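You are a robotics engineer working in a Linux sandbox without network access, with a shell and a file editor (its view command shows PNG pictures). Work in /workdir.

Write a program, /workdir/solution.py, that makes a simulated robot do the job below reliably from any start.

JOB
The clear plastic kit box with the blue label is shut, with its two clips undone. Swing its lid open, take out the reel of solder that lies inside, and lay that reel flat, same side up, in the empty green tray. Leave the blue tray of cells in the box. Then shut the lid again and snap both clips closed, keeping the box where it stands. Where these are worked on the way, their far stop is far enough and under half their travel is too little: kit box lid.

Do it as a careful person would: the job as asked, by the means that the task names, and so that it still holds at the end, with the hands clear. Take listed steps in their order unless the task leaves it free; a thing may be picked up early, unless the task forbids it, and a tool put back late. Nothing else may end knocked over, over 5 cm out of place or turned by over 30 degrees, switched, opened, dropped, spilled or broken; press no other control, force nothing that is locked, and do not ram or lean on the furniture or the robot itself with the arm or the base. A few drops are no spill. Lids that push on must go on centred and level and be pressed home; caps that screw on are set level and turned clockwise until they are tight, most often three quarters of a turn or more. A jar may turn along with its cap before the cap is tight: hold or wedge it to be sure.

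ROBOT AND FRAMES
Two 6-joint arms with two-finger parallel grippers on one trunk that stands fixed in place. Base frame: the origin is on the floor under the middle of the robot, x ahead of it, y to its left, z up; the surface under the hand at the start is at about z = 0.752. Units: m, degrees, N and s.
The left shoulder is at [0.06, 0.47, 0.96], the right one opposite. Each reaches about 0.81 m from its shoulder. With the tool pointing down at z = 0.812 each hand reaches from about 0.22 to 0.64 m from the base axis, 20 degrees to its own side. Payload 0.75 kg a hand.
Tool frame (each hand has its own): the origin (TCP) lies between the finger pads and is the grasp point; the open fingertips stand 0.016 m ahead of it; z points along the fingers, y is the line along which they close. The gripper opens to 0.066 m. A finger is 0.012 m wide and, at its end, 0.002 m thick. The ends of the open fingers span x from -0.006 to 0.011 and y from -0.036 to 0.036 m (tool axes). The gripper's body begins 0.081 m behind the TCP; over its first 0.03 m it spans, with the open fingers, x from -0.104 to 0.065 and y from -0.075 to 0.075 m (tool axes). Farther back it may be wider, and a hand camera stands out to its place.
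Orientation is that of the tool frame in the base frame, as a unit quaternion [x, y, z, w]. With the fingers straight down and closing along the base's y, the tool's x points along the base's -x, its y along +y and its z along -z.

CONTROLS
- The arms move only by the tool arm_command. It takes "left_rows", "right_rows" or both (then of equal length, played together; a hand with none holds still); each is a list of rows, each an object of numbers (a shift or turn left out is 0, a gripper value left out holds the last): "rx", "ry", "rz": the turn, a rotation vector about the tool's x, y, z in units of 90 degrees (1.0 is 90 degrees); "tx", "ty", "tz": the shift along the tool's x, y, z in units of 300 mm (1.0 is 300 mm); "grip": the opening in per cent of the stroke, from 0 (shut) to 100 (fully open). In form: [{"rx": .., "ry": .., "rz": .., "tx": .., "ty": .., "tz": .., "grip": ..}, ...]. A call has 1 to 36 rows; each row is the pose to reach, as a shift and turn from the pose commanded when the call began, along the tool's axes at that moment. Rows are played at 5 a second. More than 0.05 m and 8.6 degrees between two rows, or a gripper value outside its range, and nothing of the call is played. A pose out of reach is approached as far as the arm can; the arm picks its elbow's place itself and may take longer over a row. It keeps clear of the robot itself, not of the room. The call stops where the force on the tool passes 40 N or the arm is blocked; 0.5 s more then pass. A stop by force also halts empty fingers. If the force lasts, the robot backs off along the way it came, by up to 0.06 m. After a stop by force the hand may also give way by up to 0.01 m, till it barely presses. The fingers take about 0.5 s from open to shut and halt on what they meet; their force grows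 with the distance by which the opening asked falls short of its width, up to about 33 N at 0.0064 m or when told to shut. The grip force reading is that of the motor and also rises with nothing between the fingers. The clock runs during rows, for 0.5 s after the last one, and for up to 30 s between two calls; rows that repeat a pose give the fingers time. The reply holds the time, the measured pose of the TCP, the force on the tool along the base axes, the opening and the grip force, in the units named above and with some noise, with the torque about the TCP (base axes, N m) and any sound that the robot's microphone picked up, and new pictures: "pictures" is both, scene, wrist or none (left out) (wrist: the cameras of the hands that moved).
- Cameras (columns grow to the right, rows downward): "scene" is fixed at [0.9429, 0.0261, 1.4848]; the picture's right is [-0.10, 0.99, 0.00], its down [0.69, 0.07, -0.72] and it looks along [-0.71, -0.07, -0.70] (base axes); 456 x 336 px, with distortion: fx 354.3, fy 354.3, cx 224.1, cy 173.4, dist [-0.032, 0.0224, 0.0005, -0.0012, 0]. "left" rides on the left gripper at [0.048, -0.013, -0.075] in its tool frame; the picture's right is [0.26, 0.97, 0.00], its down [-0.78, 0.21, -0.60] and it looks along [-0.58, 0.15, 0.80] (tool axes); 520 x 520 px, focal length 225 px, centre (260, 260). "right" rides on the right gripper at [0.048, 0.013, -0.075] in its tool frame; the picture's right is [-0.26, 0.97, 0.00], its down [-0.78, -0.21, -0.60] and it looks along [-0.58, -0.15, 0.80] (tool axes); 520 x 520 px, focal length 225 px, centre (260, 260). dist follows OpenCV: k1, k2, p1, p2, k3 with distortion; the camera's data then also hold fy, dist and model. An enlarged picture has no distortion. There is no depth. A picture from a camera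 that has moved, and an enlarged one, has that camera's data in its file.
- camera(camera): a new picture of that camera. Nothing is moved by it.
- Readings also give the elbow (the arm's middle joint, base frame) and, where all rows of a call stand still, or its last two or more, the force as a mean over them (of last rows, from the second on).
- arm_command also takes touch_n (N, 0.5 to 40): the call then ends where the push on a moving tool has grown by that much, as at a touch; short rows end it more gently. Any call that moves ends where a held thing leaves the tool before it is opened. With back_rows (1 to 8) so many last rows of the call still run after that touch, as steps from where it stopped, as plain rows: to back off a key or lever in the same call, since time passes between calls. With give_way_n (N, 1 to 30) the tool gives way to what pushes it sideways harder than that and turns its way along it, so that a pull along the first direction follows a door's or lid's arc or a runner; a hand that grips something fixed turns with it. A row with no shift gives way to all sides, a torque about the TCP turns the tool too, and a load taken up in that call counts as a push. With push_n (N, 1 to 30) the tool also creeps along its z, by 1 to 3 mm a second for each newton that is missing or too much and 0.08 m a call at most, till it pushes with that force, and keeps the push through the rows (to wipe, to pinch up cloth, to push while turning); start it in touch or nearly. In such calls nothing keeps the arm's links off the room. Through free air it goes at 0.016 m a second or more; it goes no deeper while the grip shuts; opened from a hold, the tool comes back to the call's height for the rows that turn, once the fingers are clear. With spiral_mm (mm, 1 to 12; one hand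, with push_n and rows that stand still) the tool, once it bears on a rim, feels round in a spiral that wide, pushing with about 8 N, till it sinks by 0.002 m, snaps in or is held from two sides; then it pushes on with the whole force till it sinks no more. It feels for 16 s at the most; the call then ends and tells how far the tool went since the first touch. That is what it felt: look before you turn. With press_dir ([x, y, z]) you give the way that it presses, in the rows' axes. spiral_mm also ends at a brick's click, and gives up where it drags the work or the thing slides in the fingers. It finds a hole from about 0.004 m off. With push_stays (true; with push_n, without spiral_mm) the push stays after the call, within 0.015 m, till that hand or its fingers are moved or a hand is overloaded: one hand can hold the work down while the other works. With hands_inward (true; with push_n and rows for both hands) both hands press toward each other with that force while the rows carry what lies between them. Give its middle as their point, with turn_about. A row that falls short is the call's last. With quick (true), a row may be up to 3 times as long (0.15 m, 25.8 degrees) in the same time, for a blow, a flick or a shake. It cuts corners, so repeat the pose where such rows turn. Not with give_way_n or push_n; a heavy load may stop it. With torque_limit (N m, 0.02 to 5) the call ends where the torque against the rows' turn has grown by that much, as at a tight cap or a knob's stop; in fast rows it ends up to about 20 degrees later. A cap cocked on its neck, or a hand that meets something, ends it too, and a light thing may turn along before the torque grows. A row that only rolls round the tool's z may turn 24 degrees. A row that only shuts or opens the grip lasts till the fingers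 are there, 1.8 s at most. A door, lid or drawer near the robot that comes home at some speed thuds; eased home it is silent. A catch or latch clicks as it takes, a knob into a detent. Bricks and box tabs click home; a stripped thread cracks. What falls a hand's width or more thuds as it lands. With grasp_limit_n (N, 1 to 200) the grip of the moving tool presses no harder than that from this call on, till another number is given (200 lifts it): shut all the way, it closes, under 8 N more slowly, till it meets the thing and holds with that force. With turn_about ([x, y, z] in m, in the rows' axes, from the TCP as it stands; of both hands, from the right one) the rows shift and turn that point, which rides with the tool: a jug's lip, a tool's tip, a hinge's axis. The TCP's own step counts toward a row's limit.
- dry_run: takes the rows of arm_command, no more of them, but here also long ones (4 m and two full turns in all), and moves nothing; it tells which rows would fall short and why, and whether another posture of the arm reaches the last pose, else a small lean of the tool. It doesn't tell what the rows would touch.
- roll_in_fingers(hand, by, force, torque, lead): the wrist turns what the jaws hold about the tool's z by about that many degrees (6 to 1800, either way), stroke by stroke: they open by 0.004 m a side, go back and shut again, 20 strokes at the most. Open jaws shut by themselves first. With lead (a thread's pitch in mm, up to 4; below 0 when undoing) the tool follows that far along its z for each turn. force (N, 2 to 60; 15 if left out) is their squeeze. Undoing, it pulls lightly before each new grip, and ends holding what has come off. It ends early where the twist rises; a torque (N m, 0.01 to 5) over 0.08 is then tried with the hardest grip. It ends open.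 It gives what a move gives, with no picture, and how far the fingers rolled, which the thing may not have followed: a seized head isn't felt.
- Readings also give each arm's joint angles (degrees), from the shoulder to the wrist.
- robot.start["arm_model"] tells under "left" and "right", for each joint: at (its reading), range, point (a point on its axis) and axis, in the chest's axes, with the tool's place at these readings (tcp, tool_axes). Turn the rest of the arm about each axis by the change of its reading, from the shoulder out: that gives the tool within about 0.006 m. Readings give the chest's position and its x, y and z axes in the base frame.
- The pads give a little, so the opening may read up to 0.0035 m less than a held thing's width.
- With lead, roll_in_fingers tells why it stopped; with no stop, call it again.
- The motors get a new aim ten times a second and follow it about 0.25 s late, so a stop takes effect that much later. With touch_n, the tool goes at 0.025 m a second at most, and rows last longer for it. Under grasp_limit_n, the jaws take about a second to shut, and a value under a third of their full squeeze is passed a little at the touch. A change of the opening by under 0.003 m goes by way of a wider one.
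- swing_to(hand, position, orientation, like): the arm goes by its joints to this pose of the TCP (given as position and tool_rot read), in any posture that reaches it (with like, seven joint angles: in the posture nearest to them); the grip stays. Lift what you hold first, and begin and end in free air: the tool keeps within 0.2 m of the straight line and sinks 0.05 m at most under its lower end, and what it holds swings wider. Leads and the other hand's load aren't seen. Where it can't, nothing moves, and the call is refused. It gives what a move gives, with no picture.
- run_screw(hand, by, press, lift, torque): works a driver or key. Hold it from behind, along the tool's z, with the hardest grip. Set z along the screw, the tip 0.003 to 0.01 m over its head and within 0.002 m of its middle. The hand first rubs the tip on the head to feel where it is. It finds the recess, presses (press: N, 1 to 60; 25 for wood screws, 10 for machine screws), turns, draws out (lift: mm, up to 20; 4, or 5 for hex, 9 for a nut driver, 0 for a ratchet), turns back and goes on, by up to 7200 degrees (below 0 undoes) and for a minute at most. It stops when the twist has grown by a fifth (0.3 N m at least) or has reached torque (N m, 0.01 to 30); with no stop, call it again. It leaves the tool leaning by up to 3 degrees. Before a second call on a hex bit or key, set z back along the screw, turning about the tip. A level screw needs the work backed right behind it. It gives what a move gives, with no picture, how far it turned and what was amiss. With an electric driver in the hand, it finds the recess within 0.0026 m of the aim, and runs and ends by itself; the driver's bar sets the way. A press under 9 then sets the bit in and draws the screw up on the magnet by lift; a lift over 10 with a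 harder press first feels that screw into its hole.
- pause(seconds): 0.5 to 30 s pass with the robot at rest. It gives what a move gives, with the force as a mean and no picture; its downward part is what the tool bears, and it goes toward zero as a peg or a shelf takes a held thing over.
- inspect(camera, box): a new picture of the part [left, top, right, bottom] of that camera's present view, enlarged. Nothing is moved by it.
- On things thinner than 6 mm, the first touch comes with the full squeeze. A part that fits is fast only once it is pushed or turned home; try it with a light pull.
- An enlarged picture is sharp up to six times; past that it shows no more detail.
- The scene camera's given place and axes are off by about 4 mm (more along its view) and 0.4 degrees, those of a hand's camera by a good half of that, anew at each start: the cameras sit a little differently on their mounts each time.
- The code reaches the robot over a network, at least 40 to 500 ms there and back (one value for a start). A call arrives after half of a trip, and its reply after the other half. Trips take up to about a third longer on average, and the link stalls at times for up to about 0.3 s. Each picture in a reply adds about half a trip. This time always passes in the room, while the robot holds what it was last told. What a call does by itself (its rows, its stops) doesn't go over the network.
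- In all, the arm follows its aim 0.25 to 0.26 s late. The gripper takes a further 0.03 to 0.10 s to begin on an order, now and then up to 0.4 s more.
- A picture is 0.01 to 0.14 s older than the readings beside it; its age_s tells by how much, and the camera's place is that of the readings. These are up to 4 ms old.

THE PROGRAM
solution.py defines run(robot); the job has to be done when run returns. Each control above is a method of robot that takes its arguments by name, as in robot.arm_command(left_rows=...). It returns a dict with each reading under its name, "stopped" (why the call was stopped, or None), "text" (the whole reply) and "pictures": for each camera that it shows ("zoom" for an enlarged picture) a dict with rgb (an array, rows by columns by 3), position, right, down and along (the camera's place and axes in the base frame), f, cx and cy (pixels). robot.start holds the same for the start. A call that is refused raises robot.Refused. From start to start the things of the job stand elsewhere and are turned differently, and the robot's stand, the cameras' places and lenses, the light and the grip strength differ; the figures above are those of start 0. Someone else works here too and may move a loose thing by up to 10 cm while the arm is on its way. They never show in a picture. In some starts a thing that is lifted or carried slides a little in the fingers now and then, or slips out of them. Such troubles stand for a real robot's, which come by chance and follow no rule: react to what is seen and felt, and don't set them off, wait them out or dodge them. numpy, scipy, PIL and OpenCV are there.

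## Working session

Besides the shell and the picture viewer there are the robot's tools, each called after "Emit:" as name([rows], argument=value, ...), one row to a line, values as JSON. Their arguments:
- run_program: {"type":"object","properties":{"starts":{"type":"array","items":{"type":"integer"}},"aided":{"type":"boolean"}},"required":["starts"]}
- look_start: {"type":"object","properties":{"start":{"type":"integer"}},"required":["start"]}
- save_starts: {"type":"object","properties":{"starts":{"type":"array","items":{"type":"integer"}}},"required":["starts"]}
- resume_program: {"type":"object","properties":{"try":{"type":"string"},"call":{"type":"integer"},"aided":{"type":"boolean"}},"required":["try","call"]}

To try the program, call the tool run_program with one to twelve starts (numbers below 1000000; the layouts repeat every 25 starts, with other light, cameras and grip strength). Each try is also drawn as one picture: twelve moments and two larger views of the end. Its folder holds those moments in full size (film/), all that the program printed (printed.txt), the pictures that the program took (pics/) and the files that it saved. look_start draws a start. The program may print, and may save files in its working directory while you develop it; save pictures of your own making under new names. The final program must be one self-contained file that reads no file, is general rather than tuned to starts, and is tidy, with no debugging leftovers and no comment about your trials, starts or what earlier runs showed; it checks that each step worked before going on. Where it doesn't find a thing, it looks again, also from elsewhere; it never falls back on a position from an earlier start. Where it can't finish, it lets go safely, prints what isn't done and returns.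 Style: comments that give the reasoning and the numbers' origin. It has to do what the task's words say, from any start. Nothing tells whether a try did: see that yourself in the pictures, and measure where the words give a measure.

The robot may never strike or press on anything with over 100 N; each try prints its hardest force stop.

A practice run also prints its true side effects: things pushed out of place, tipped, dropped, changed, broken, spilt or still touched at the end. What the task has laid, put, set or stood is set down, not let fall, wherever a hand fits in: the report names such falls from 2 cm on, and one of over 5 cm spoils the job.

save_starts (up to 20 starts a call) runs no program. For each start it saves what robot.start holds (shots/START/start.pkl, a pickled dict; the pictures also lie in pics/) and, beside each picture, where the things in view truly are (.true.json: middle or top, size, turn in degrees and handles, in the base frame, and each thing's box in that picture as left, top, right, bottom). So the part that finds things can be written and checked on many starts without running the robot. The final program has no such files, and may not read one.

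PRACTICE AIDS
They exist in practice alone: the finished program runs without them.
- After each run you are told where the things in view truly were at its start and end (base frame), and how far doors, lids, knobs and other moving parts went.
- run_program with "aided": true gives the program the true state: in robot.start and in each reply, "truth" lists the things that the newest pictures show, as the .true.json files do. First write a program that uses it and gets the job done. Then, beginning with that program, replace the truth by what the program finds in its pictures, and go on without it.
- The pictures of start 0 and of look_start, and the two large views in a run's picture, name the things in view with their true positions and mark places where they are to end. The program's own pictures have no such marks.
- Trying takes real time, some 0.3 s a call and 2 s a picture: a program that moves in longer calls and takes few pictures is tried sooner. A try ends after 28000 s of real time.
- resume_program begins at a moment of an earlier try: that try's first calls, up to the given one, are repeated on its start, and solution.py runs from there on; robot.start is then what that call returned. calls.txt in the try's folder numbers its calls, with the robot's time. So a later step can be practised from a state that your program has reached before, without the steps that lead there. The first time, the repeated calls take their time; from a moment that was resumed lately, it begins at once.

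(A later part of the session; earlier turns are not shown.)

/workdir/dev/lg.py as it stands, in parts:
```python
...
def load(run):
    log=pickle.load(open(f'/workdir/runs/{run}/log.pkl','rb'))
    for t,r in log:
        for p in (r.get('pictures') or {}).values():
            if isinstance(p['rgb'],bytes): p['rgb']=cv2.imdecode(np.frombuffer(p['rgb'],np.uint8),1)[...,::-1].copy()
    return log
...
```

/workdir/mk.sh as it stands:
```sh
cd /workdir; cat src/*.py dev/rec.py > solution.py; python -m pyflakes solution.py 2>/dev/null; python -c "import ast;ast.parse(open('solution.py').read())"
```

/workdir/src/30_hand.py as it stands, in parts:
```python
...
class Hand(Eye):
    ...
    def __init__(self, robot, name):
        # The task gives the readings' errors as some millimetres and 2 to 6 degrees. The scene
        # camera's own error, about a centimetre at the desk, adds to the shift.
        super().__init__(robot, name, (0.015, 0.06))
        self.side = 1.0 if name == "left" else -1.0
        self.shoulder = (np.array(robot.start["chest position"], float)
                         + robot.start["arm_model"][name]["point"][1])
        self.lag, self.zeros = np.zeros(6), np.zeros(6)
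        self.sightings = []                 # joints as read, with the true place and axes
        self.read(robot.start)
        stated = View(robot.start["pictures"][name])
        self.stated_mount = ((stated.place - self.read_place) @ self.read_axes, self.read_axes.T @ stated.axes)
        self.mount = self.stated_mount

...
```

Emit:
run_program(starts=[44,45,46,47,48,49,50,51,52,53], aided=false)

```text
start 44: the program ran to its end; ended at 183 s after 110 calls; force stops 0; side effects: none; picture: runs/037_start44/film.png
truly, at the start (base frame, m): kit box lid middle [0.374, 0.008, 0.791], turned to -0.0 degrees (shut 0.0, open 186.0); reel of solder middle [0.41, 0.0, 0.766], turned -90.0 degrees; parts tray top [0.512, -0.142, 0.754], turned -8.0 degrees; fresh alkaline cell middle [0.325, 0.042, 0.761], turned 0.0 degrees; fresh alkaline cell middle [0.325, 0.025, 0.761], turned 0.0 degrees; fresh alkaline cell middle [0.325, 0.008, 0.761], turned 0.0 degrees; fresh alkaline cell middle [0.325, -0.009, 0.761], turned 0.0 degrees; tray of fresh cells middle [0.325, 0.0, 0.76], turned 0.0 degrees; fresh alkaline cell middle [0.325, -0.026, 0.761], turned 0.0 degrees; clear kit box middle [0.375, 0.008, 0.769], turned 0.0 degrees; fresh alkaline cell middle [0.325, -0.043, 0.761], turned 0.0 degrees; yellow wire reel middle [0.38, 0.15, 0.763], turned -90.0 degrees; parts tray middle [0.512, -0.142, 0.764], turned -8.0 degrees; sealed controller board pack middle [0.536, -0.26, 0.76], turned 0.0 degrees; sealed character display pack middle [0.479, -0.365, 0.761], turned 0.0 degrees; ultrasonic sensor middle [0.546, -0.309, 0.759], turned -103.0 degrees
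truly, at the end (base frame, m): kit box lid middle [0.374, 0.009, 0.791], turned to -0.0 degrees (shut 0.0, open 186.0); reel of solder middle [0.512, -0.143, 0.767], turned -90.0 degrees; parts tray top [0.512, -0.142, 0.754], turned -8.0 degrees; right kit box clip middle [0.421, -0.075, 0.781], turned to 0.1 degrees (shut 0.0, open 80.0); left kit box clip middle [0.328, -0.075, 0.779], turned to -0.0 degrees (shut 0.0, open 80.0); yellow wire reel middle [0.38, 0.15, 0.763], turned -90.0 degrees; parts tray middle [0.512, -0.142, 0.764], turned -8.0 degrees; sealed controller board pack middle [0.536, -0.26, 0.76], turned 0.0 degrees; fresh alkaline cell middle [0.325, -0.042, 0.761], turned 0.0 degrees; sealed character display pack middle [0.479, -0.365, 0.761], turned 0.0 degrees; fresh alkaline cell middle [0.325, -0.025, 0.761], turned 0.0 degrees; fresh alkaline cell middle [0.325, 0.043, 0.761], turned 0.0 degrees; ultrasonic sensor middle [0.546, -0.309, 0.759], turned -103.0 degrees; fresh alkaline cell middle [0.325, -0.008, 0.761], turned 0.0 degrees; sealed diode pack middle [0.553, -0.349, 0.758], turned 0.0 degrees; fresh alkaline cell middle [0.325, 0.026, 0.761], turned 0.0 degrees
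truly, parts that move: kit box lid turns from 0 (shut) to 186 (open) degrees: -0 at the start, -0 to 181.5 on the way, -0 at the end; right kit box clip turns from 0 (shut) to 80 (open) degrees: 80 at the start, 0.1 to 80 on the way, 0.1 at the end; left kit box clip turns from 0 (shut) to 80 (open) degrees: 80 at the start, -0 to 80 on the way, -0 at the end; contact spring slides from 0 (shut) to 8 (open) mm: -0 at the start, -0 to -0 on the way, -0 at the end

start 45: the program ran to its end; ended at 180 s after 108 calls; force stops 0; side effects: none; picture: runs/037_start45/film.png
truly, at the start (base frame, m): kit box lid middle [0.324, 0.108, 0.791], turned to -0.0 degrees (shut 0.0, open 186.0); reel of solder middle [0.36, 0.1, 0.766], turned -90.0 degrees; parts tray top [0.663, 0.127, 0.754], turned -29.0 degrees; fresh alkaline cell middle [0.275, 0.057, 0.761], turned 0.0 degrees; fresh alkaline cell middle [0.275, 0.074, 0.761], turned 0.0 degrees; fresh alkaline cell middle [0.275, 0.091, 0.761], turned 0.0 degrees; fresh alkaline cell middle [0.275, 0.108, 0.761], turned 0.0 degrees; yellow wire reel middle [0.33, 0.25, 0.763], turned -90.0 degrees; tray of fresh cells middle [0.275, 0.1, 0.76], turned 0.0 degrees; clear kit box middle [0.325, 0.109, 0.769], turned 0.0 degrees; fresh alkaline cell middle [0.275, 0.125, 0.761], turned 0.0 degrees; fresh alkaline cell middle [0.275, 0.142, 0.761], turned 0.0 degrees; sealed controller board pack middle [0.486, -0.159, 0.76], turned 0.0 degrees; sealed character display pack middle [0.429, -0.264, 0.761], turned 0.0 degrees; ultrasonic sensor middle [0.496, -0.209, 0.759], turned -103.0 degrees; sealed diode pack middle [0.503, -0.249, 0.758], turned 0.0 degrees
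truly, at the end (base frame, m): kit box lid middle [0.327, 0.108, 0.791], turned to -0.0 degrees (shut 0.0, open 186.0); reel of solder middle [0.667, 0.126, 0.767], turned -45.0 degrees; parts tray top [0.663, 0.127, 0.754], turned -29.0 degrees; right kit box clip middle [0.374, 0.023, 0.781], turned to 0.0 degrees (shut 0.0, open 80.0); left kit box clip middle [0.28, 0.024, 0.779], turned to -0.0 degrees (shut 0.0, open 80.0); yellow wire reel middle [0.33, 0.25, 0.763], turned -90.0 degrees; sealed controller board pack middle [0.486, -0.159, 0.76], turned 0.0 degrees; fresh alkaline cell middle [0.277, 0.057, 0.761], turned -1.0 degrees; sealed character display pack middle [0.429, -0.264, 0.761], turned 0.0 degrees; fresh alkaline cell middle [0.277, 0.074, 0.761], turned -1.0 degrees; fresh alkaline cell middle [0.278, 0.142, 0.761], turned -1.0 degrees; ultrasonic sensor middle [0.496, -0.209, 0.759], turned -103.0 degrees; fresh alkaline cell middle [0.277, 0.091, 0.761], turned -1.0 degrees; fresh alkaline cell middle [0.278, 0.125, 0.761], turned -1.0 degrees; clear kit box middle [0.328, 0.108, 0.769], turned -1.0 degrees; sealed diode pack middle [0.503, -0.249, 0.758], turned 0.0 degrees
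truly, parts that move: kit box lid turns from 0 (shut) to 186 (open) degrees: -0 at the start, -0 to 181.5 on the way, -0 at the end; right kit box clip turns from 0 (shut) to 80 (open) degrees: 80 at the start, 0 to 80 on the way, 0 at the end; left kit box clip turns from 0 (shut) to 80 (open) degrees: 80 at the start, -0 to 80 on the way, -0 at the end; ctrl key slides from 0 (shut) to 4 (open) mm: -0 at the start, -0 to -0 on the way, -0 at the end; shift key slides from 0 (shut) to 4 (open) mm: -0 at the start, -0 to -0 on the way, -0 at the end; fn key slides from 0 (shut) to 4 (open) mm: -0 at the start, -0 to -0 on the way, -0 at the end; caps key slides from 0 (shut) to 4 (open) mm: -0 at the start, -0 to -0 on the way, -0 at the end; tab key slides from 0 (shut) to 4 (open) mm: -0 at the start, -0 to -0 on the way, -0 at the end

start 46: the program ran to its end; ended at 189 s after 130 calls; force stops 0; side effects: none; picture: runs/037_start46/film.png
truly, at the start (base frame, m): kit box lid middle [0.324, 0.008, 0.791], turned to -0.0 degrees (shut 0.0, open 186.0); reel of solder middle [0.36, 0.0, 0.766], turned -90.0 degrees; parts tray top [0.603, 0.029, 0.754], turned -40.0 degrees; left kit box clip middle [0.278, -0.083, 0.786], turned to 80.0 degrees (shut 0.0, open 80.0); yellow wire reel middle [0.33, 0.15, 0.763], turned -90.0 degrees; fresh alkaline cell middle [0.275, 0.042, 0.761], turned 0.0 degrees; clear kit box middle [0.325, 0.009, 0.769], turned 0.0 degrees; fresh alkaline cell middle [0.275, 0.025, 0.761], turned 0.0 degrees; fresh alkaline cell middle [0.275, 0.008, 0.761], turned 0.0 degrees; fresh alkaline cell middle [0.275, -0.009, 0.761], turned 0.0 degrees; tray of fresh cells middle [0.275, 0.0, 0.76], turned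 0.0 degrees; fresh alkaline cell middle [0.275, -0.026, 0.761], turned 0.0 degrees; fresh alkaline cell middle [0.275, -0.043, 0.761], turned 0.0 degrees; sealed controller board pack middle [0.486, -0.259, 0.76], turned 0.0 degrees; parts tray middle [0.603, 0.029, 0.764], turned -40.0 degrees; sealed character display pack middle [0.429, -0.364, 0.761], turned 0.0 degrees
truly, at the end (base frame, m): kit box lid middle [0.325, 0.008, 0.791], turned to -0.0 degrees (shut 0.0, open 186.0); reel of solder middle [0.601, 0.026, 0.767], turned -121.0 degrees; parts tray top [0.602, 0.028, 0.754], turned -39.0 degrees; right kit box clip middle [0.372, -0.076, 0.781], turned to 0.1 degrees (shut 0.0, open 80.0); left kit box clip middle [0.278, -0.076, 0.779], turned to 0.0 degrees (shut 0.0, open 80.0); yellow wire reel middle [0.33, 0.15, 0.763], turned -90.0 degrees; sealed controller board pack middle [0.486, -0.259, 0.76], turned 0.0 degrees; fresh alkaline cell middle [0.275, -0.043, 0.761], turned 0.0 degrees; fresh alkaline cell middle [0.275, 0.042, 0.761], turned 0.0 degrees; sealed character display pack middle [0.429, -0.364, 0.761], turned 0.0 degrees; fresh alkaline cell middle [0.275, -0.026, 0.761], turned 0.0 degrees; fresh alkaline cell middle [0.275, 0.025, 0.761], turned 0.0 degrees; ultrasonic sensor middle [0.496, -0.309, 0.759], turned -103.0 degrees; clear kit box middle [0.325, 0.008, 0.769], turned 0.0 degrees; fresh alkaline cell middle [0.275, -0.009, 0.761], turned 0.0 degrees; fresh alkaline cell middle [0.275, 0.008, 0.761], turned 0.0 degrees
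truly, parts that move: kit box lid turns from 0 (shut) to 186 (open) degrees: -0 at the start, -0 to 181.5 on the way, -0 at the end; left kit box clip turns from 0 (shut) to 80 (open) degrees: 80 at the start, 0 to 80 on the way, 0 at the end; right kit box clip turns from 0 (shut) to 80 (open) degrees: 80 at the start, 0.1 to 80 on the way, 0.1 at the end; ctrl key slides from 0 (shut) to 4 (open) mm: -0 at the start, -0 to -0 on the way, -0 at the end; fn key slides from 0 (shut) to 4 (open) mm: -0 at the start, -0 to -0 on the way, -0 at the end; shift key slides from 0 (shut) to 4 (open) mm: -0 at the start, -0 to -0 on the way, -0 at the end; caps key slides from 0 (shut) to 4 (open) mm: -0 at the start, -0 to -0 on the way, -0 at the end; alt key slides from 0 (shut) to 4 (open) mm: -0 at the start, -0 to -0 on the way, -0 at the end

start 47: the program ran to its end; ended at 165 s after 105 calls; force stops 0; side effects: none; picture: runs/037_start47/film.png
truly, at the start (base frame, m): kit box lid middle [0.324, 0.008, 0.791], turned to -0.0 degrees (shut 0.0, open 186.0); reel of solder middle [0.36, 0.0, 0.766], turned -90.0 degrees; parts tray top [0.612, 0.063, 0.754], turned 8.0 degrees; right kit box clip middle [0.372, -0.083, 0.787], turned to 80.0 degrees (shut 0.0, open 80.0); left kit box clip middle [0.278, -0.083, 0.786], turned to 80.0 degrees (shut 0.0, open 80.0); yellow wire reel middle [0.33, 0.15, 0.763], turned -90.0 degrees; fresh alkaline cell middle [0.275, 0.042, 0.761], turned 0.0 degrees; fresh alkaline cell middle [0.275, -0.043, 0.761], turned 0.0 degrees; fresh alkaline cell middle [0.275, 0.025, 0.761], turned 0.0 degrees; clear kit box middle [0.325, 0.009, 0.769], turned 0.0 degrees; fresh alkaline cell middle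 [0.275, -0.026, 0.761], turned 0.0 degrees; fresh alkaline cell middle [0.275, 0.008, 0.761], turned 0.0 degrees; fresh alkaline cell middle [0.275, -0.009, 0.761], turned 0.0 degrees; tray of fresh cells middle [0.275, 0.0, 0.76], turned 0.0 degrees; sealed controller board pack middle [0.486, -0.259, 0.76], turned 0.0 degrees; ultrasonic sensor middle [0.496, -0.309, 0.759], turned -103.0 degrees
truly, at the end (base frame, m): kit box lid middle [0.325, 0.007, 0.791], turned to -0.0 degrees (shut 0.0, open 186.0); reel of solder middle [0.613, 0.059, 0.767], turned -45.0 degrees; parts tray top [0.612, 0.063, 0.754], turned 8.0 degrees; right kit box clip middle [0.373, -0.077, 0.781], turned to 0.0 degrees (shut 0.0, open 80.0); left kit box clip middle [0.279, -0.077, 0.779], turned to 0.0 degrees (shut 0.0, open 80.0); yellow wire reel middle [0.33, 0.15, 0.763], turned -90.0 degrees; sealed controller board pack middle [0.486, -0.259, 0.76], turned 0.0 degrees; fresh alkaline cell middle [0.275, -0.044, 0.761], turned 0.0 degrees; sealed character display pack middle [0.429, -0.364, 0.761], turned 0.0 degrees; fresh alkaline cell middle [0.275, -0.027, 0.761], turned 0.0 degrees; fresh alkaline cell middle [0.275, 0.041, 0.761], turned 0.0 degrees; ultrasonic sensor middle [0.496, -0.309, 0.759], turned -103.0 degrees; fresh alkaline cell middle [0.275, -0.01, 0.761], turned 0.0 degrees; fresh alkaline cell middle [0.275, 0.024, 0.761], turned 0.0 degrees; sealed diode pack middle [0.503, -0.349, 0.758], turned 0.0 degrees; clear kit box middle [0.325, 0.007, 0.769], turned 0.0 degrees
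truly, parts that move: kit box lid turns from 0 (shut) to 186 (open) degrees: -0 at the start, -0 to 181.5 on the way, -0 at the end; right kit box clip turns from 0 (shut) to 80 (open) degrees: 80 at the start, -0 to 80 on the way, 0 at the end; left kit box clip turns from 0 (shut) to 80 (open) degrees: 80 at the start, 0 to 80 on the way, 0 at the end; ctrl key slides from 0 (shut) to 4 (open) mm: -0 at the start, -0 to -0 on the way, -0 at the end; shift key slides from 0 (shut) to 4 (open) mm: -0 at the start, -0 to -0 on the way, -0 at the end; fn key slides from 0 (shut) to 4 (open) mm: -0 at the start, -0 to -0 on the way, -0 at the end; caps key slides from 0 (shut) to 4 (open) mm: -0 at the start, -0 to -0 on the way, -0 at the end; tab key slides from 0 (shut) to 4 (open) mm: -0 at the start, -0 to -0 on the way, -0 at the end

start 48: the program ran to its end; ended at 169 s after 108 calls; force stops 0; side effects: none; picture: runs/037_start48/film.png
truly, at the start (base frame, m): kit box lid middle [0.374, 0.008, 0.791], turned to -0.0 degrees (shut 0.0, open 186.0); reel of solder middle [0.41, 0.0, 0.766], turned -90.0 degrees; parts tray top [0.592, 0.01, 0.754], turned -63.0 degrees; left kit box clip middle [0.328, -0.083, 0.786], turned to 80.0 degrees (shut 0.0, open 80.0); fresh alkaline cell middle [0.325, 0.042, 0.761], turned 0.0 degrees; fresh alkaline cell middle [0.325, 0.025, 0.761], turned 0.0 degrees; fresh alkaline cell middle [0.325, 0.008, 0.761], turned 0.0 degrees; fresh alkaline cell middle [0.325, -0.009, 0.761], turned 0.0 degrees; tray of fresh cells middle [0.325, 0.0, 0.76], turned 0.0 degrees; fresh alkaline cell middle [0.325, -0.026, 0.761], turned 0.0 degrees; clear kit box middle [0.375, 0.009, 0.769], turned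 0.0 degrees; fresh alkaline cell middle [0.325, -0.043, 0.761], turned 0.0 degrees; yellow wire reel middle [0.38, 0.15, 0.763], turned -90.0 degrees; sealed controller board pack middle [0.536, -0.259, 0.76], turned 0.0 degrees; sealed character display pack middle [0.479, -0.364, 0.761], turned 0.0 degrees; ultrasonic sensor middle [0.546, -0.309, 0.759], turned -103.0 degrees
truly, at the end (base frame, m): kit box lid middle [0.375, 0.008, 0.791], turned to -0.0 degrees (shut 0.0, open 186.0); reel of solder middle [0.595, 0.01, 0.767], turned -100.0 degrees; parts tray top [0.592, 0.01, 0.754], turned -64.0 degrees; right kit box clip middle [0.423, -0.076, 0.781], turned to -0.0 degrees (shut 0.0, open 80.0); left kit box clip middle [0.329, -0.076, 0.779], turned to 0.0 degrees (shut 0.0, open 80.0); yellow wire reel middle [0.38, 0.15, 0.763], turned -90.0 degrees; sealed controller board pack middle [0.536, -0.259, 0.76], turned 0.0 degrees; fresh alkaline cell middle [0.326, -0.043, 0.761], turned 1.0 degrees; sealed character display pack middle [0.479, -0.364, 0.761], turned 0.0 degrees; fresh alkaline cell middle [0.325, -0.026, 0.761], turned 1.0 degrees; fresh alkaline cell middle [0.325, 0.042, 0.761], turned 0.0 degrees; ultrasonic sensor middle [0.546, -0.309, 0.759], turned -103.0 degrees; fresh alkaline cell middle [0.325, -0.009, 0.761], turned 1.0 degrees; fresh alkaline cell middle [0.325, 0.025, 0.761], turned 0.0 degrees; sealed diode pack middle [0.553, -0.349, 0.758], turned 0.0 degrees; clear kit box middle [0.375, 0.008, 0.769], turned 0.0 degrees
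truly, parts that move: kit box lid turns from 0 (shut) to 186 (open) degrees: -0 at the start, -0 to 181.5 on the way, -0 at the end; left kit box clip turns from 0 (shut) to 80 (open) degrees: 80 at the start, 0 to 80 on the way, 0 at the end; right kit box clip turns from 0 (shut) to 80 (open) degrees: 80 at the start, -0 to 80 on the way, -0 at the end; ctrl key slides from 0 (shut) to 4 (open) mm: -0 at the start, -0 to -0 on the way, -0 at the end; fn key slides from 0 (shut) to 4 (open) mm: -0 at the start, -0 to -0 on the way, -0 at the end; shift key slides from 0 (shut) to 4 (open) mm: -0 at the start, -0 to -0 on the way, -0 at the end; alt key slides from 0 (shut) to 4 (open) mm: -0 at the start, -0 to -0 on the way, -0 at the end; caps key slides from 0 (shut) to 4 (open) mm: -0 at the start, -0 to -0 on the way, -0 at the end

start 49: the program ran to its end; ended at 150 s after 103 calls; force stops 0; side effects: none; picture: runs/037_start49/film.png
truly, at the start (base frame, m): kit box lid middle [0.374, -0.092, 0.791], turned to -0.0 degrees (shut 0.0, open 186.0); reel of solder middle [0.41, -0.1, 0.766], turned -90.0 degrees; parts tray top [0.575, -0.117, 0.754], turned 90.0 degrees; left kit box clip middle [0.328, -0.183, 0.786], turned to 80.0 degrees (shut 0.0, open 80.0); fresh alkaline cell middle [0.325, -0.058, 0.761], turned 0.0 degrees; yellow wire reel middle [0.38, 0.05, 0.763], turned -90.0 degrees; fresh alkaline cell middle [0.325, -0.075, 0.761], turned 0.0 degrees; fresh alkaline cell middle [0.325, -0.092, 0.761], turned 0.0 degrees; fresh alkaline cell middle [0.325, -0.109, 0.761], turned 0.0 degrees; tray of fresh cells middle [0.325, -0.1, 0.76], turned 0.0 degrees; clear kit box middle [0.375, -0.091, 0.769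], turned 0.0 degrees; fresh alkaline cell middle [0.325, -0.126, 0.761], turned 0.0 degrees; fresh alkaline cell middle [0.325, -0.143, 0.761], turned 0.0 degrees; sealed controller board pack middle [0.536, -0.359, 0.76], turned 0.0 degrees; sealed character display pack middle [0.479, -0.464, 0.761], turned 0.0 degrees; ultrasonic sensor middle [0.546, -0.409, 0.759], turned -103.0 degrees
truly, at the end (base frame, m): kit box lid middle [0.374, -0.091, 0.791], turned to -0.0 degrees (shut 0.0, open 186.0); reel of solder middle [0.578, -0.117, 0.767], turned -90.0 degrees; parts tray top [0.575, -0.117, 0.754], turned 90.0 degrees; right kit box clip middle [0.422, -0.175, 0.781], turned to 0.1 degrees (shut 0.0, open 80.0); left kit box clip middle [0.328, -0.175, 0.779], turned to 0.0 degrees (shut 0.0, open 80.0); yellow wire reel middle [0.38, 0.05, 0.763], turned -90.0 degrees; sealed controller board pack middle [0.536, -0.359, 0.76], turned 0.0 degrees; fresh alkaline cell middle [0.325, -0.142, 0.761], turned 0.0 degrees; sealed character display pack middle [0.479, -0.464, 0.761], turned 0.0 degrees; fresh alkaline cell middle [0.325, -0.125, 0.761], turned 0.0 degrees; fresh alkaline cell middle [0.325, -0.057, 0.761], turned 0.0 degrees; ultrasonic sensor middle [0.546, -0.409, 0.759], turned -103.0 degrees; fresh alkaline cell middle [0.325, -0.108, 0.761], turned 0.0 degrees; fresh alkaline cell middle [0.325, -0.074, 0.761], turned 0.0 degrees; clear kit box middle [0.375, -0.091, 0.769], turned 0.0 degrees; sealed diode pack middle [0.553, -0.449, 0.758], turned 0.0 degrees
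truly, parts that move: kit box lid turns from 0 (shut) to 186 (open) degrees: -0 at the start, -0 to 181.5 on the way, -0 at the end; left kit box clip turns from 0 (shut) to 80 (open) degrees: 80 at the start, 0 to 80 on the way, 0 at the end; right kit box clip turns from 0 (shut) to 80 (open) degrees: 80 at the start, 0.1 to 80 on the way, 0.1 at the end; ctrl key slides from 0 (shut) to 4 (open) mm: -0 at the start, -0 to -0 on the way, -0 at the end; fn key slides from 0 (shut) to 4 (open) mm: -0 at the start, -0 to -0 on the way, -0 at the end; shift key slides from 0 (shut) to 4 (open) mm: -0 at the start, -0 to -0 on the way, -0 at the end; alt key slides from 0 (shut) to 4 (open) mm: -0 at the start, -0 to -0 on the way, -0 at the end; caps key slides from 0 (shut) to 4 (open) mm: -0 at the start, -0 to -0 on the way, -0 at the end

start 50: the program ran to its end; ended at 149 s after 102 calls; force stops 0; side effects: none; picture: runs/037_start50/film.png
truly, at the start (base frame, m): kit box lid middle [0.324, 0.008, 0.791], turned to -0.0 degrees (shut 0.0, open 186.0); reel of solder middle [0.36, 0.0, 0.766], turned -90.0 degrees; parts tray top [0.532, -0.007, 0.754], turned -178.0 degrees; left kit box clip middle [0.278, -0.083, 0.786], turned to 80.0 degrees (shut 0.0, open 80.0); clear kit box middle [0.325, 0.009, 0.769], turned 0.0 degrees; yellow wire reel middle [0.33, 0.15, 0.763], turned -90.0 degrees; fresh alkaline cell middle [0.275, 0.042, 0.761], turned 0.0 degrees; fresh alkaline cell middle [0.275, 0.025, 0.761], turned 0.0 degrees; fresh alkaline cell middle [0.275, 0.008, 0.761], turned 0.0 degrees; fresh alkaline cell middle [0.275, -0.009, 0.761], turned 0.0 degrees; tray of fresh cells middle [0.275, 0.0, 0.76],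 turned 0.0 degrees; fresh alkaline cell middle [0.275, -0.026, 0.761], turned 0.0 degrees; fresh alkaline cell middle [0.275, -0.043, 0.761], turned 0.0 degrees; parts tray middle [0.532, -0.007, 0.764], turned -178.0 degrees; sealed controller board pack middle [0.486, -0.259, 0.76], turned 0.0 degrees; sealed character display pack middle [0.429, -0.364, 0.761], turned 0.0 degrees
truly, at the end (base frame, m): kit box lid middle [0.325, 0.007, 0.791], turned to -0.0 degrees (shut 0.0, open 186.0); reel of solder middle [0.532, -0.007, 0.767], turned -65.0 degrees; parts tray top [0.532, -0.007, 0.754], turned -178.0 degrees; right kit box clip middle [0.372, -0.077, 0.781], turned to 0.1 degrees (shut 0.0, open 80.0); left kit box clip middle [0.278, -0.077, 0.779], turned to 0.0 degrees (shut 0.0, open 80.0); yellow wire reel middle [0.33, 0.15, 0.763], turned -90.0 degrees; sealed controller board pack middle [0.486, -0.259, 0.76], turned 0.0 degrees; fresh alkaline cell middle [0.275, -0.044, 0.761], turned 0.0 degrees; sealed character display pack middle [0.429, -0.364, 0.761], turned 0.0 degrees; fresh alkaline cell middle [0.275, -0.027, 0.761], turned 0.0 degrees; fresh alkaline cell middle [0.275, 0.041, 0.761], turned 0.0 degrees; ultrasonic sensor middle [0.496, -0.309, 0.759], turned -103.0 degrees; fresh alkaline cell middle [0.275, -0.01, 0.761], turned 0.0 degrees; sealed diode pack middle [0.503, -0.349, 0.758], turned 0.0 degrees; fresh alkaline cell middle [0.275, 0.024, 0.761], turned 0.0 degrees; clear kit box middle [0.325, 0.007, 0.769], turned 0.0 degrees
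truly, parts that move: kit box lid turns from 0 (shut) to 186 (open) degrees: -0 at the start, -0 to 181.5 on the way, -0 at the end; left kit box clip turns from 0 (shut) to 80 (open) degrees: 80 at the start, 0 to 80 on the way, 0 at the end; right kit box clip turns from 0 (shut) to 80 (open) degrees: 80 at the start, 0.1 to 80 on the way, 0.1 at the end; ctrl key slides from 0 (shut) to 4 (open) mm: -0 at the start, -0 to -0 on the way, -0 at the end; fn key slides from 0 (shut) to 4 (open) mm: -0 at the start, -0 to -0 on the way, -0 at the end; shift key slides from 0 (shut) to 4 (open) mm: -0 at the start, -0 to -0 on the way, -0 at the end; alt key slides from 0 (shut) to 4 (open) mm: -0 at the start, -0 to -0 on the way, -0 at the end; caps key slides from 0 (shut) to 4 (open) mm: -0 at the start, -0 to -0 on the way, -0 at the end

start 51: the program ran to its end; ended at 147 s after 103 calls; force stops 0; side effects: none; picture: runs/037_start51/film.png
truly, at the start (base frame, m): kit box lid middle [0.374, 0.158, 0.791], turned to -0.0 degrees (shut 0.0, open 186.0); reel of solder middle [0.41, 0.15, 0.766], turned -90.0 degrees; parts tray top [0.682, 0.203, 0.754], turned 87.0 degrees; fresh alkaline cell middle [0.325, 0.107, 0.761], turned 0.0 degrees; fresh alkaline cell middle [0.325, 0.124, 0.761], turned 0.0 degrees; fresh alkaline cell middle [0.325, 0.141, 0.761], turned 0.0 degrees; tray of fresh cells middle [0.325, 0.15, 0.76], turned 0.0 degrees; fresh alkaline cell middle [0.325, 0.158, 0.761], turned 0.0 degrees; clear kit box middle [0.375, 0.158, 0.769], turned 0.0 degrees; fresh alkaline cell middle [0.325, 0.175, 0.761], turned 0.0 degrees; fresh alkaline cell middle [0.325, 0.192, 0.761], turned 0.0 degrees; sealed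 controller board pack middle [0.536, -0.11, 0.76], turned 0.0 degrees; sealed character display pack middle [0.479, -0.215, 0.761], turned 0.0 degrees; yellow wire reel middle [0.38, 0.3, 0.763], turned -90.0 degrees; ultrasonic sensor middle [0.546, -0.159, 0.759], turned -103.0 degrees; sealed diode pack middle [0.553, -0.199, 0.758], turned 0.0 degrees
truly, at the end (base frame, m): kit box lid middle [0.375, 0.157, 0.791], turned to -0.0 degrees (shut 0.0, open 186.0); reel of solder middle [0.683, 0.201, 0.767], turned -39.0 degrees; parts tray top [0.682, 0.203, 0.754], turned 87.0 degrees; right kit box clip middle [0.423, 0.074, 0.781], turned to 0.1 degrees (shut 0.0, open 80.0); left kit box clip middle [0.329, 0.073, 0.779], turned to 0.0 degrees (shut 0.0, open 80.0); yellow wire reel middle [0.38, 0.3, 0.763], turned -90.0 degrees; sealed controller board pack middle [0.536, -0.11, 0.76], turned 0.0 degrees; fresh alkaline cell middle [0.326, 0.107, 0.761], turned 0.0 degrees; sealed character display pack middle [0.479, -0.215, 0.761], turned 0.0 degrees; fresh alkaline cell middle [0.325, 0.124, 0.761], turned 0.0 degrees; ultrasonic sensor middle [0.546, -0.159, 0.759], turned -103.0 degrees; fresh alkaline cell middle [0.325, 0.192, 0.761], turned 0.0 degrees; fresh alkaline cell middle [0.325, 0.141, 0.761], turned 0.0 degrees; sealed diode pack middle [0.553, -0.199, 0.758], turned 0.0 degrees; clear kit box middle [0.375, 0.158, 0.769], turned 0.0 degrees; fresh alkaline cell middle [0.325, 0.175, 0.761], turned 0.0 degrees
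truly, parts that move: kit box lid turns from 0 (shut) to 186 (open) degrees: -0 at the start, -0 to 181.5 on the way, -0 at the end; right kit box clip turns from 0 (shut) to 80 (open) degrees: 80 at the start, 0.1 to 80 on the way, 0.1 at the end; left kit box clip turns from 0 (shut) to 80 (open) degrees: 80 at the start, 0 to 80 on the way, 0 at the end; ctrl key slides from 0 (shut) to 4 (open) mm: -0 at the start, -0 to -0 on the way, -0 at the end; shift key slides from 0 (shut) to 4 (open) mm: -0 at the start, -0 to -0 on the way, -0 at the end; fn key slides from 0 (shut) to 4 (open) mm: -0 at the start, -0 to -0 on the way, -0 at the end; caps key slides from 0 (shut) to 4 (open) mm: -0 at the start, -0 to -0 on the way, -0 at the end; tab key slides from 0 (shut) to 4 (open) mm: -0 at the start, -0 to -0 on the way, -0 at the end

start 52: the program ran to its end; ended at 190 s after 111 calls; force stops 0; side effects: none; picture: runs/037_start52/film.png
truly, at the start (base frame, m): kit box lid middle [0.374, 0.008, 0.791], turned to -0.0 degrees (shut 0.0, open 186.0); reel of solder middle [0.41, 0.0, 0.766], turned -90.0 degrees; parts tray top [0.613, 0.089, 0.754], turned -28.0 degrees; left kit box clip middle [0.328, -0.083, 0.786], turned to 80.0 degrees (shut 0.0, open 80.0); yellow wire reel middle [0.38, 0.15, 0.763], turned -90.0 degrees; fresh alkaline cell middle [0.325, 0.042, 0.761], turned 0.0 degrees; fresh alkaline cell middle [0.325, 0.025, 0.761], turned 0.0 degrees; fresh alkaline cell middle [0.325, 0.008, 0.761], turned 0.0 degrees; clear kit box middle [0.375, 0.008, 0.769], turned 0.0 degrees; fresh alkaline cell middle [0.325, -0.009, 0.761], turned 0.0 degrees; tray of fresh cells middle [0.325, 0.0, 0.76], turned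 0.0 degrees; fresh alkaline cell middle [0.325, -0.026, 0.761], turned 0.0 degrees; fresh alkaline cell middle [0.325, -0.043, 0.761], turned 0.0 degrees; sealed controller board pack middle [0.536, -0.26, 0.76], turned 0.0 degrees; sealed character display pack middle [0.479, -0.365, 0.761], turned 0.0 degrees; ultrasonic sensor middle [0.546, -0.309, 0.759], turned -103.0 degrees
truly, at the end (base frame, m): kit box lid middle [0.374, 0.008, 0.791], turned to -0.0 degrees (shut 0.0, open 186.0); reel of solder middle [0.614, 0.085, 0.767], turned -61.0 degrees; parts tray top [0.613, 0.089, 0.754], turned -28.0 degrees; right kit box clip middle [0.421, -0.076, 0.781], turned to 0.0 degrees (shut 0.0, open 80.0); left kit box clip middle [0.327, -0.076, 0.779], turned to -0.0 degrees (shut 0.0, open 80.0); yellow wire reel middle [0.38, 0.15, 0.763], turned -90.0 degrees; sealed controller board pack middle [0.536, -0.26, 0.76], turned 0.0 degrees; fresh alkaline cell middle [0.324, -0.043, 0.761], turned 0.0 degrees; sealed character display pack middle [0.479, -0.365, 0.761], turned 0.0 degrees; fresh alkaline cell middle [0.324, -0.026, 0.761], turned 0.0 degrees; ultrasonic sensor middle [0.546, -0.309, 0.759], turned -103.0 degrees; fresh alkaline cell middle [0.324, 0.042, 0.761], turned 0.0 degrees; fresh alkaline cell middle [0.324, -0.009, 0.761], turned 0.0 degrees; sealed diode pack middle [0.553, -0.349, 0.758], turned 0.0 degrees; clear kit box middle [0.375, 0.008, 0.769], turned 0.0 degrees; fresh alkaline cell middle [0.324, 0.025, 0.761], turned 0.0 degrees
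truly, parts that move: kit box lid turns from 0 (shut) to 186 (open) degrees: -0 at the start, -0 to 181.5 on the way, -0 at the end; left kit box clip turns from 0 (shut) to 80 (open) degrees: 80 at the start, -0 to 80 on the way, -0 at the end; right kit box clip turns from 0 (shut) to 80 (open) degrees: 80 at the start, 0 to 80 on the way, 0 at the end; ctrl key slides from 0 (shut) to 4 (open) mm: -0 at the start, -0 to -0 on the way, -0 at the end; shift key slides from 0 (shut) to 4 (open) mm: -0 at the start, -0 to -0 on the way, -0 at the end; fn key slides from 0 (shut) to 4 (open) mm: -0 at the start, -0 to -0 on the way, -0 at the end; caps key slides from 0 (shut) to 4 (open) mm: -0 at the start, -0 to -0 on the way, -0 at the end; alt key slides from 0 (shut) to 4 (open) mm: -0 at the start, -0 to -0 on the way, -0 at the end

start 53: the program ran to its end; ended at 154 s after 110 calls; force stops 0; side effects: none; picture: runs/037_start53/film.png
truly, at the start (base frame, m): kit box lid middle [0.374, -0.042, 0.791], turned to -0.0 degrees (shut 0.0, open 186.0); reel of solder middle [0.41, -0.05, 0.766], turned -90.0 degrees; parts tray top [0.609, -0.042, 0.754], turned -154.0 degrees; right kit box clip middle [0.421, -0.133, 0.787], turned to 80.0 degrees (shut 0.0, open 80.0); left kit box clip middle [0.327, -0.133, 0.786], turned to 80.0 degrees (shut 0.0, open 80.0); sealed controller board pack middle [0.536, -0.31, 0.76], turned 0.0 degrees; sealed character display pack middle [0.479, -0.415, 0.761], turned 0.0 degrees; ultrasonic sensor middle [0.546, -0.359, 0.759], turned -103.0 degrees; sealed diode pack middle [0.553, -0.399, 0.758], turned 0.0 degrees; fresh alkaline cell middle [0.325, -0.093, 0.761], turned 0.0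 degrees; fresh alkaline cell middle [0.325, -0.008, 0.761], turned 0.0 degrees; yellow wire reel middle [0.38, 0.1, 0.763], turned -90.0 degrees; fresh alkaline cell middle [0.325, -0.076, 0.761], turned 0.0 degrees; fresh alkaline cell middle [0.325, -0.025, 0.761], turned 0.0 degrees; fresh alkaline cell middle [0.325, -0.042, 0.761], turned 0.0 degrees; fresh alkaline cell middle [0.325, -0.059, 0.761], turned 0.0 degrees
truly, at the end (base frame, m): kit box lid middle [0.375, -0.042, 0.791], turned to -0.0 degrees (shut 0.0, open 186.0); reel of solder middle [0.612, -0.042, 0.767], turned -130.0 degrees; parts tray top [0.609, -0.042, 0.754], turned -154.0 degrees; right kit box clip middle [0.423, -0.126, 0.781], turned to -0.0 degrees (shut 0.0, open 80.0); left kit box clip middle [0.329, -0.127, 0.779], turned to 0.0 degrees (shut 0.0, open 80.0); yellow wire reel middle [0.38, 0.1, 0.763], turned -90.0 degrees; sealed controller board pack middle [0.536, -0.31, 0.76], turned 0.0 degrees; fresh alkaline cell middle [0.326, -0.093, 0.761], turned 0.0 degrees; fresh alkaline cell middle [0.326, -0.076, 0.761], turned 0.0 degrees; sealed character display pack middle [0.479, -0.415, 0.761], turned 0.0 degrees; fresh alkaline cell middle [0.325, -0.008, 0.761], turned 0.0 degrees; ultrasonic sensor middle [0.546, -0.359, 0.759], turned -103.0 degrees; fresh alkaline cell middle [0.325, -0.059, 0.761], turned 0.0 degrees; fresh alkaline cell middle [0.325, -0.025, 0.761], turned 0.0 degrees; clear kit box middle [0.375, -0.042, 0.769], turned 0.0 degrees; tray of fresh cells middle [0.325, -0.051, 0.76], turned 0.0 degrees
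truly, parts that move: kit box lid turns from 0 (shut) to 186 (open) degrees: -0 at the start, -0 to 181.5 on the way, -0 at the end; right kit box clip turns from 0 (shut) to 80 (open) degrees: 80 at the start, -0 to 80 on the way, -0 at the end; left kit box clip turns from 0 (shut) to 80 (open) degrees: 80 at the start, 0 to 80 on the way, 0 at the end; ctrl key slides from 0 (shut) to 4 (open) mm: -0 at the start, -0 to -0 on the way, -0 at the end; fn key slides from 0 (shut) to 4 (open) mm: -0 at the start, -0 to -0 on the way, -0 at the end; alt key slides from 0 (shut) to 4 (open) mm: -0 at the start, -0 to -0 on the way, -0 at the end; shift key slides from 0 (shut) to 4 (open) mm: -0 at the start, -0 to -0 on the way, -0 at the end; caps key slides from 0 (shut) to 4 (open) mm: -0 at the start, -0 to -0 on the way, -0 at the end
```

```bash
cd /workdir; for d in runs/037*; do echo -n "$d: "; cat $d/printed.txt; echo; done; ls runs/037_start46 runs/037_start46/film; ls runs/037_start46/pics | grep png | tr '\n' ' '; cat runs/037_start46/calls.txt | tr '\n' ';' | cut -c1-3500
```

```text
runs/037_start44: 
runs/037_start45: 
runs/037_start46: 
runs/037_start47: 
runs/037_start48: 
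runs/037_start49: 
runs/037_start50: 
runs/037_start51: 
runs/037_start52: 
runs/037_start53: 
runs/037_start46:
calls.txt
film
film.png
pics
printed.txt
solution.py

runs/037_start46/film:
00_0s.png
01_13s.png
02_28s.png
03_46s.png
04_58s.png
05_75s.png
06_84s.png
07_102s.png
08_121s.png
09_148s.png
10_166s.png
11_189s.png
000_left.png 000_right.png 000_scene.png 001_scene.png 002_zoom.png 004_left.png 007_right.png 010_zoom.png 013_zoom.png 015_zoom.png 019_zoom.png 037_zoom.png 038_scene.png 039_zoom.png 042_zoom.png 044_zoom.png 047_zoom.png 051_zoom.png 054_zoom.png 058_zoom.png 061_zoom.png 069_scene.png 070_zoom.png 073_zoom.png 074_zoom.png 078_zoom.png 082_zoom.png 085_zoom.png 092_zoom.png 100_zoom.png 103_zoom.png 106_zoom.png 114_zoom.png 121_zoom.png 125_zoom.png 130_zoom.png 142_zoom.png 152_zoom.png 155_zoom.png 1 0.1 s camera;2 0.3 s inspect;3 4.0 s arm_command;4 4.1 s camera;5 7.5 s arm_command;6 7.7 s camera;7 8.9 s arm_command;8 10.1 s pause;9 10.2 s inspect;10 11.5 s arm_command;11 12.6 s pause;12 12.7 s inspect;13 13.0 s inspect;14 15.1 s arm_command;15 16.5 s arm_command;16 17.6 s pause;17 17.8 s inspect;18 19.1 s arm_command;19 20.1 s arm_command;20 22.8 s arm_command;21 27.6 s arm_command;22 30.5 s arm_command;23 32.5 s arm_command;24 35.0 s arm_command;25 38.7 s arm_command;26 40.7 s arm_command;27 43.0 s arm_command;28 44.6 s arm_command;29 46.4 s arm_command;30 46.5 s inspect;31 47.0 s camera;32 47.2 s inspect;33 50.8 s arm_command;34 51.9 s pause;35 52.0 s inspect;36 52.5 s inspect;37 55.2 s arm_command;38 56.4 s pause;39 56.5 s inspect;40 57.9 s arm_command;41 59.0 s pause;42 59.2 s inspect;43 60.9 s arm_command;44 62.0 s pause;45 62.1 s inspect;46 63.4 s arm_command;47 64.5 s pause;48 64.6 s inspect;49 65.9 s arm_command;50 67.0 s pause;51 67.1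 s inspect;52 69.0 s arm_command;53 70.5 s arm_command;54 73.2 s arm_command;55 74.5 s arm_command;56 78.3 s arm_command;57 78.4 s camera;58 78.7 s inspect;59 81.8 s arm_command;60 82.9 s pause;61 83.1 s inspect;62 83.5 s inspect;63 86.7 s arm_command;64 87.9 s pause;65 88.0 s inspect;66 89.5 s arm_command;67 90.6 s pause;68 90.8 s inspect;69 92.2 s arm_command;70 93.3 s pause;71 93.5 s inspect;72 95.7 s arm_command;73 97.2 s arm_command;74 99.1 s arm_command;75 102.3 s arm_command;76 102.5 s inspect;77 104.2 s arm_command;78 106.8 s arm_command;79 107.8 s arm_command;80 109.6 s arm_command;81 111.1 s arm_command;82 112.2 s pause;83 112.3 s inspect;84 113.7 s pause;85 113.8 s inspect;86 115.3 s arm_command;87 118.1 s arm_command;88 118.2 s inspect;89 121.0 s arm_command;90 123.2 s arm_command;91 125.7 s arm_command;92 131.3 s arm_command;93 133.0 s arm_command;94 133.1 s inspect;95 136.4 s arm_command;96 140.5 s arm_command;97 141.9 s arm_command;98 143.3 s arm_command;99 144.5 s pause;100 144.6 s inspect;101 147.0 s arm_command;102 148.1 s pause;103 148.3 s inspect;104 150.1 s arm_command;105 152.2 s arm_command;106 154.2 s arm_command;107 155.3 s pause;108 155.5 s inspect;109 157.3 s arm_command;110 159.8 s arm_command;111 161.8 s arm_command;112 163.5 s arm_command;113 165.3 s arm_command;114 166.3 s arm_command;115 168.4 s arm_command;116 169.7 s arm_command;117 170.9 s pause;118 171.0 s inspect;119 173.1 s arm_command;120 174.1 s arm_command;121 176.5 s arm_command;122 178.6 s arm_command;123 180.2 s arm_command;124 182.8 s arm_command;125 184.5 s arm_command;126 185.6 s pause;127 185.8 s inspect;128 187.1 s pause;129 187.2 s inspect;130 189.3 s arm_command;
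```

View /workdir/runs/037_start46/film.png

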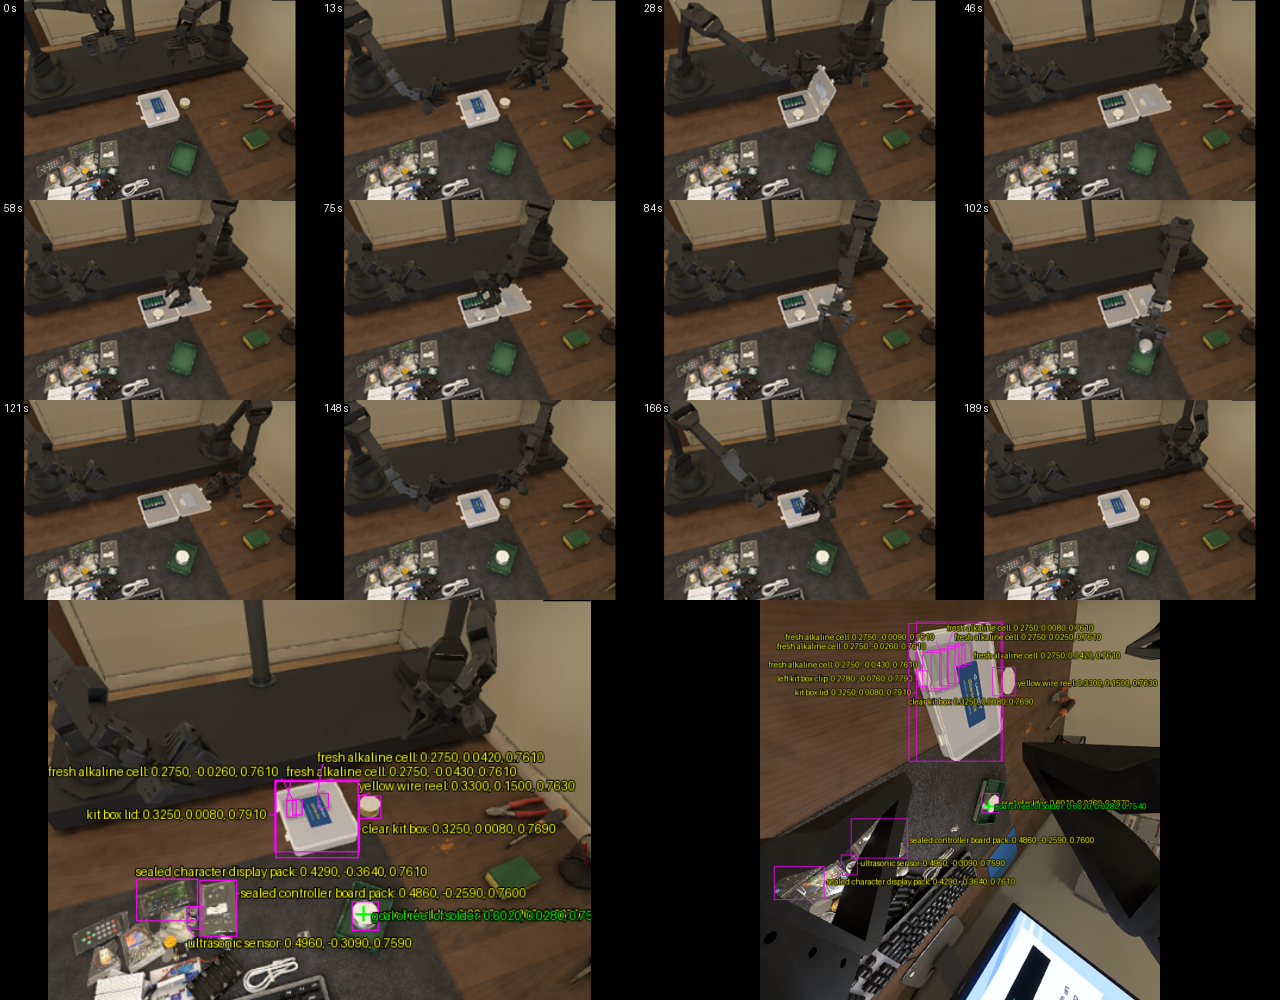

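```bash
cd /workdir; python3 - <<'E'
import cv2,numpy as np,json
d='runs/037_start46/pics/'
L=['047','051','054','058','061','078','082','085']
ims=[]
for n in L:
    im=cv2.imread(d+n+'_zoom.png'); j=json.load(open(d+n+'_zoom.json'))
    print(n,im.shape,np.round(j['position'],4),np.round(j['along'],3),round(j['f']))
    im=cv2.resize(im,(330,330)); cv2.putText(im,n,(5,20),0,0.7,(0,0,255),2); ims.append(im)
cv2.imwrite('pics/s46.png',np.vstack([np.hstack(ims[:4]),np.hstack(ims[4:])]))
E
```

```text
047 (520, 520, 3) [0.3449 0.1597 0.9063] [-0.01  -0.96  -0.279] 230
051 (520, 520, 3) [0.3533 0.1319 0.8797] [ 0.082 -0.959 -0.271] 291
054 (520, 520, 3) [0.3507 0.0958 0.8317] [ 0.074 -0.959 -0.273] 230
058 (520, 520, 3) [0.3518 0.1163 0.8383] [ 0.07  -0.96  -0.272] 230
061 (520, 520, 3) [0.3516 0.0954 0.8344] [ 0.08  -0.96  -0.269] 230
078 (520, 520, 3) [ 1.886e-01 -5.000e-04  9.087e-01] [ 0.975  0.054 -0.214] 230
082 (520, 520, 3) [ 0.2226 -0.0046  0.8752] [ 0.976  0.034 -0.215] 286
085 (520, 520, 3) [ 0.2597 -0.0087  0.8301] [ 0.973  0.043 -0.228] 230
```

View /workdir/pics/s46.png

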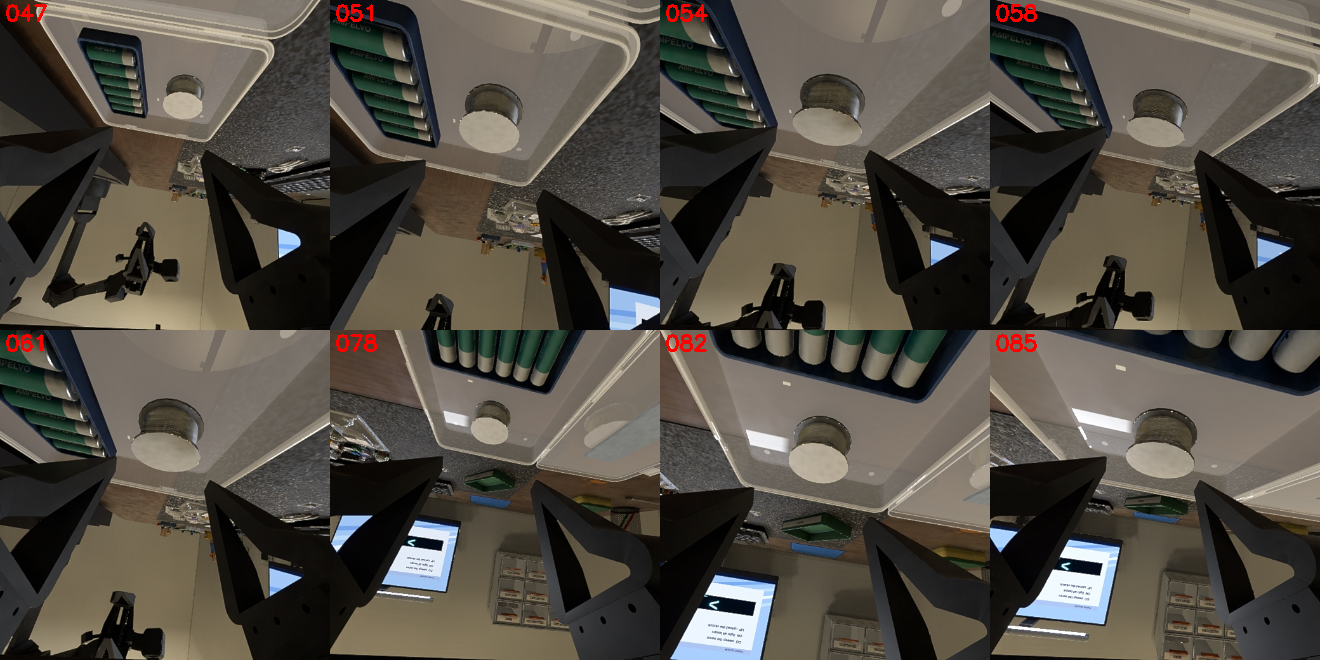

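```bash
cd /workdir; sh mk.sh; wc -l solution.py
```

```text
1208 solution.py
```

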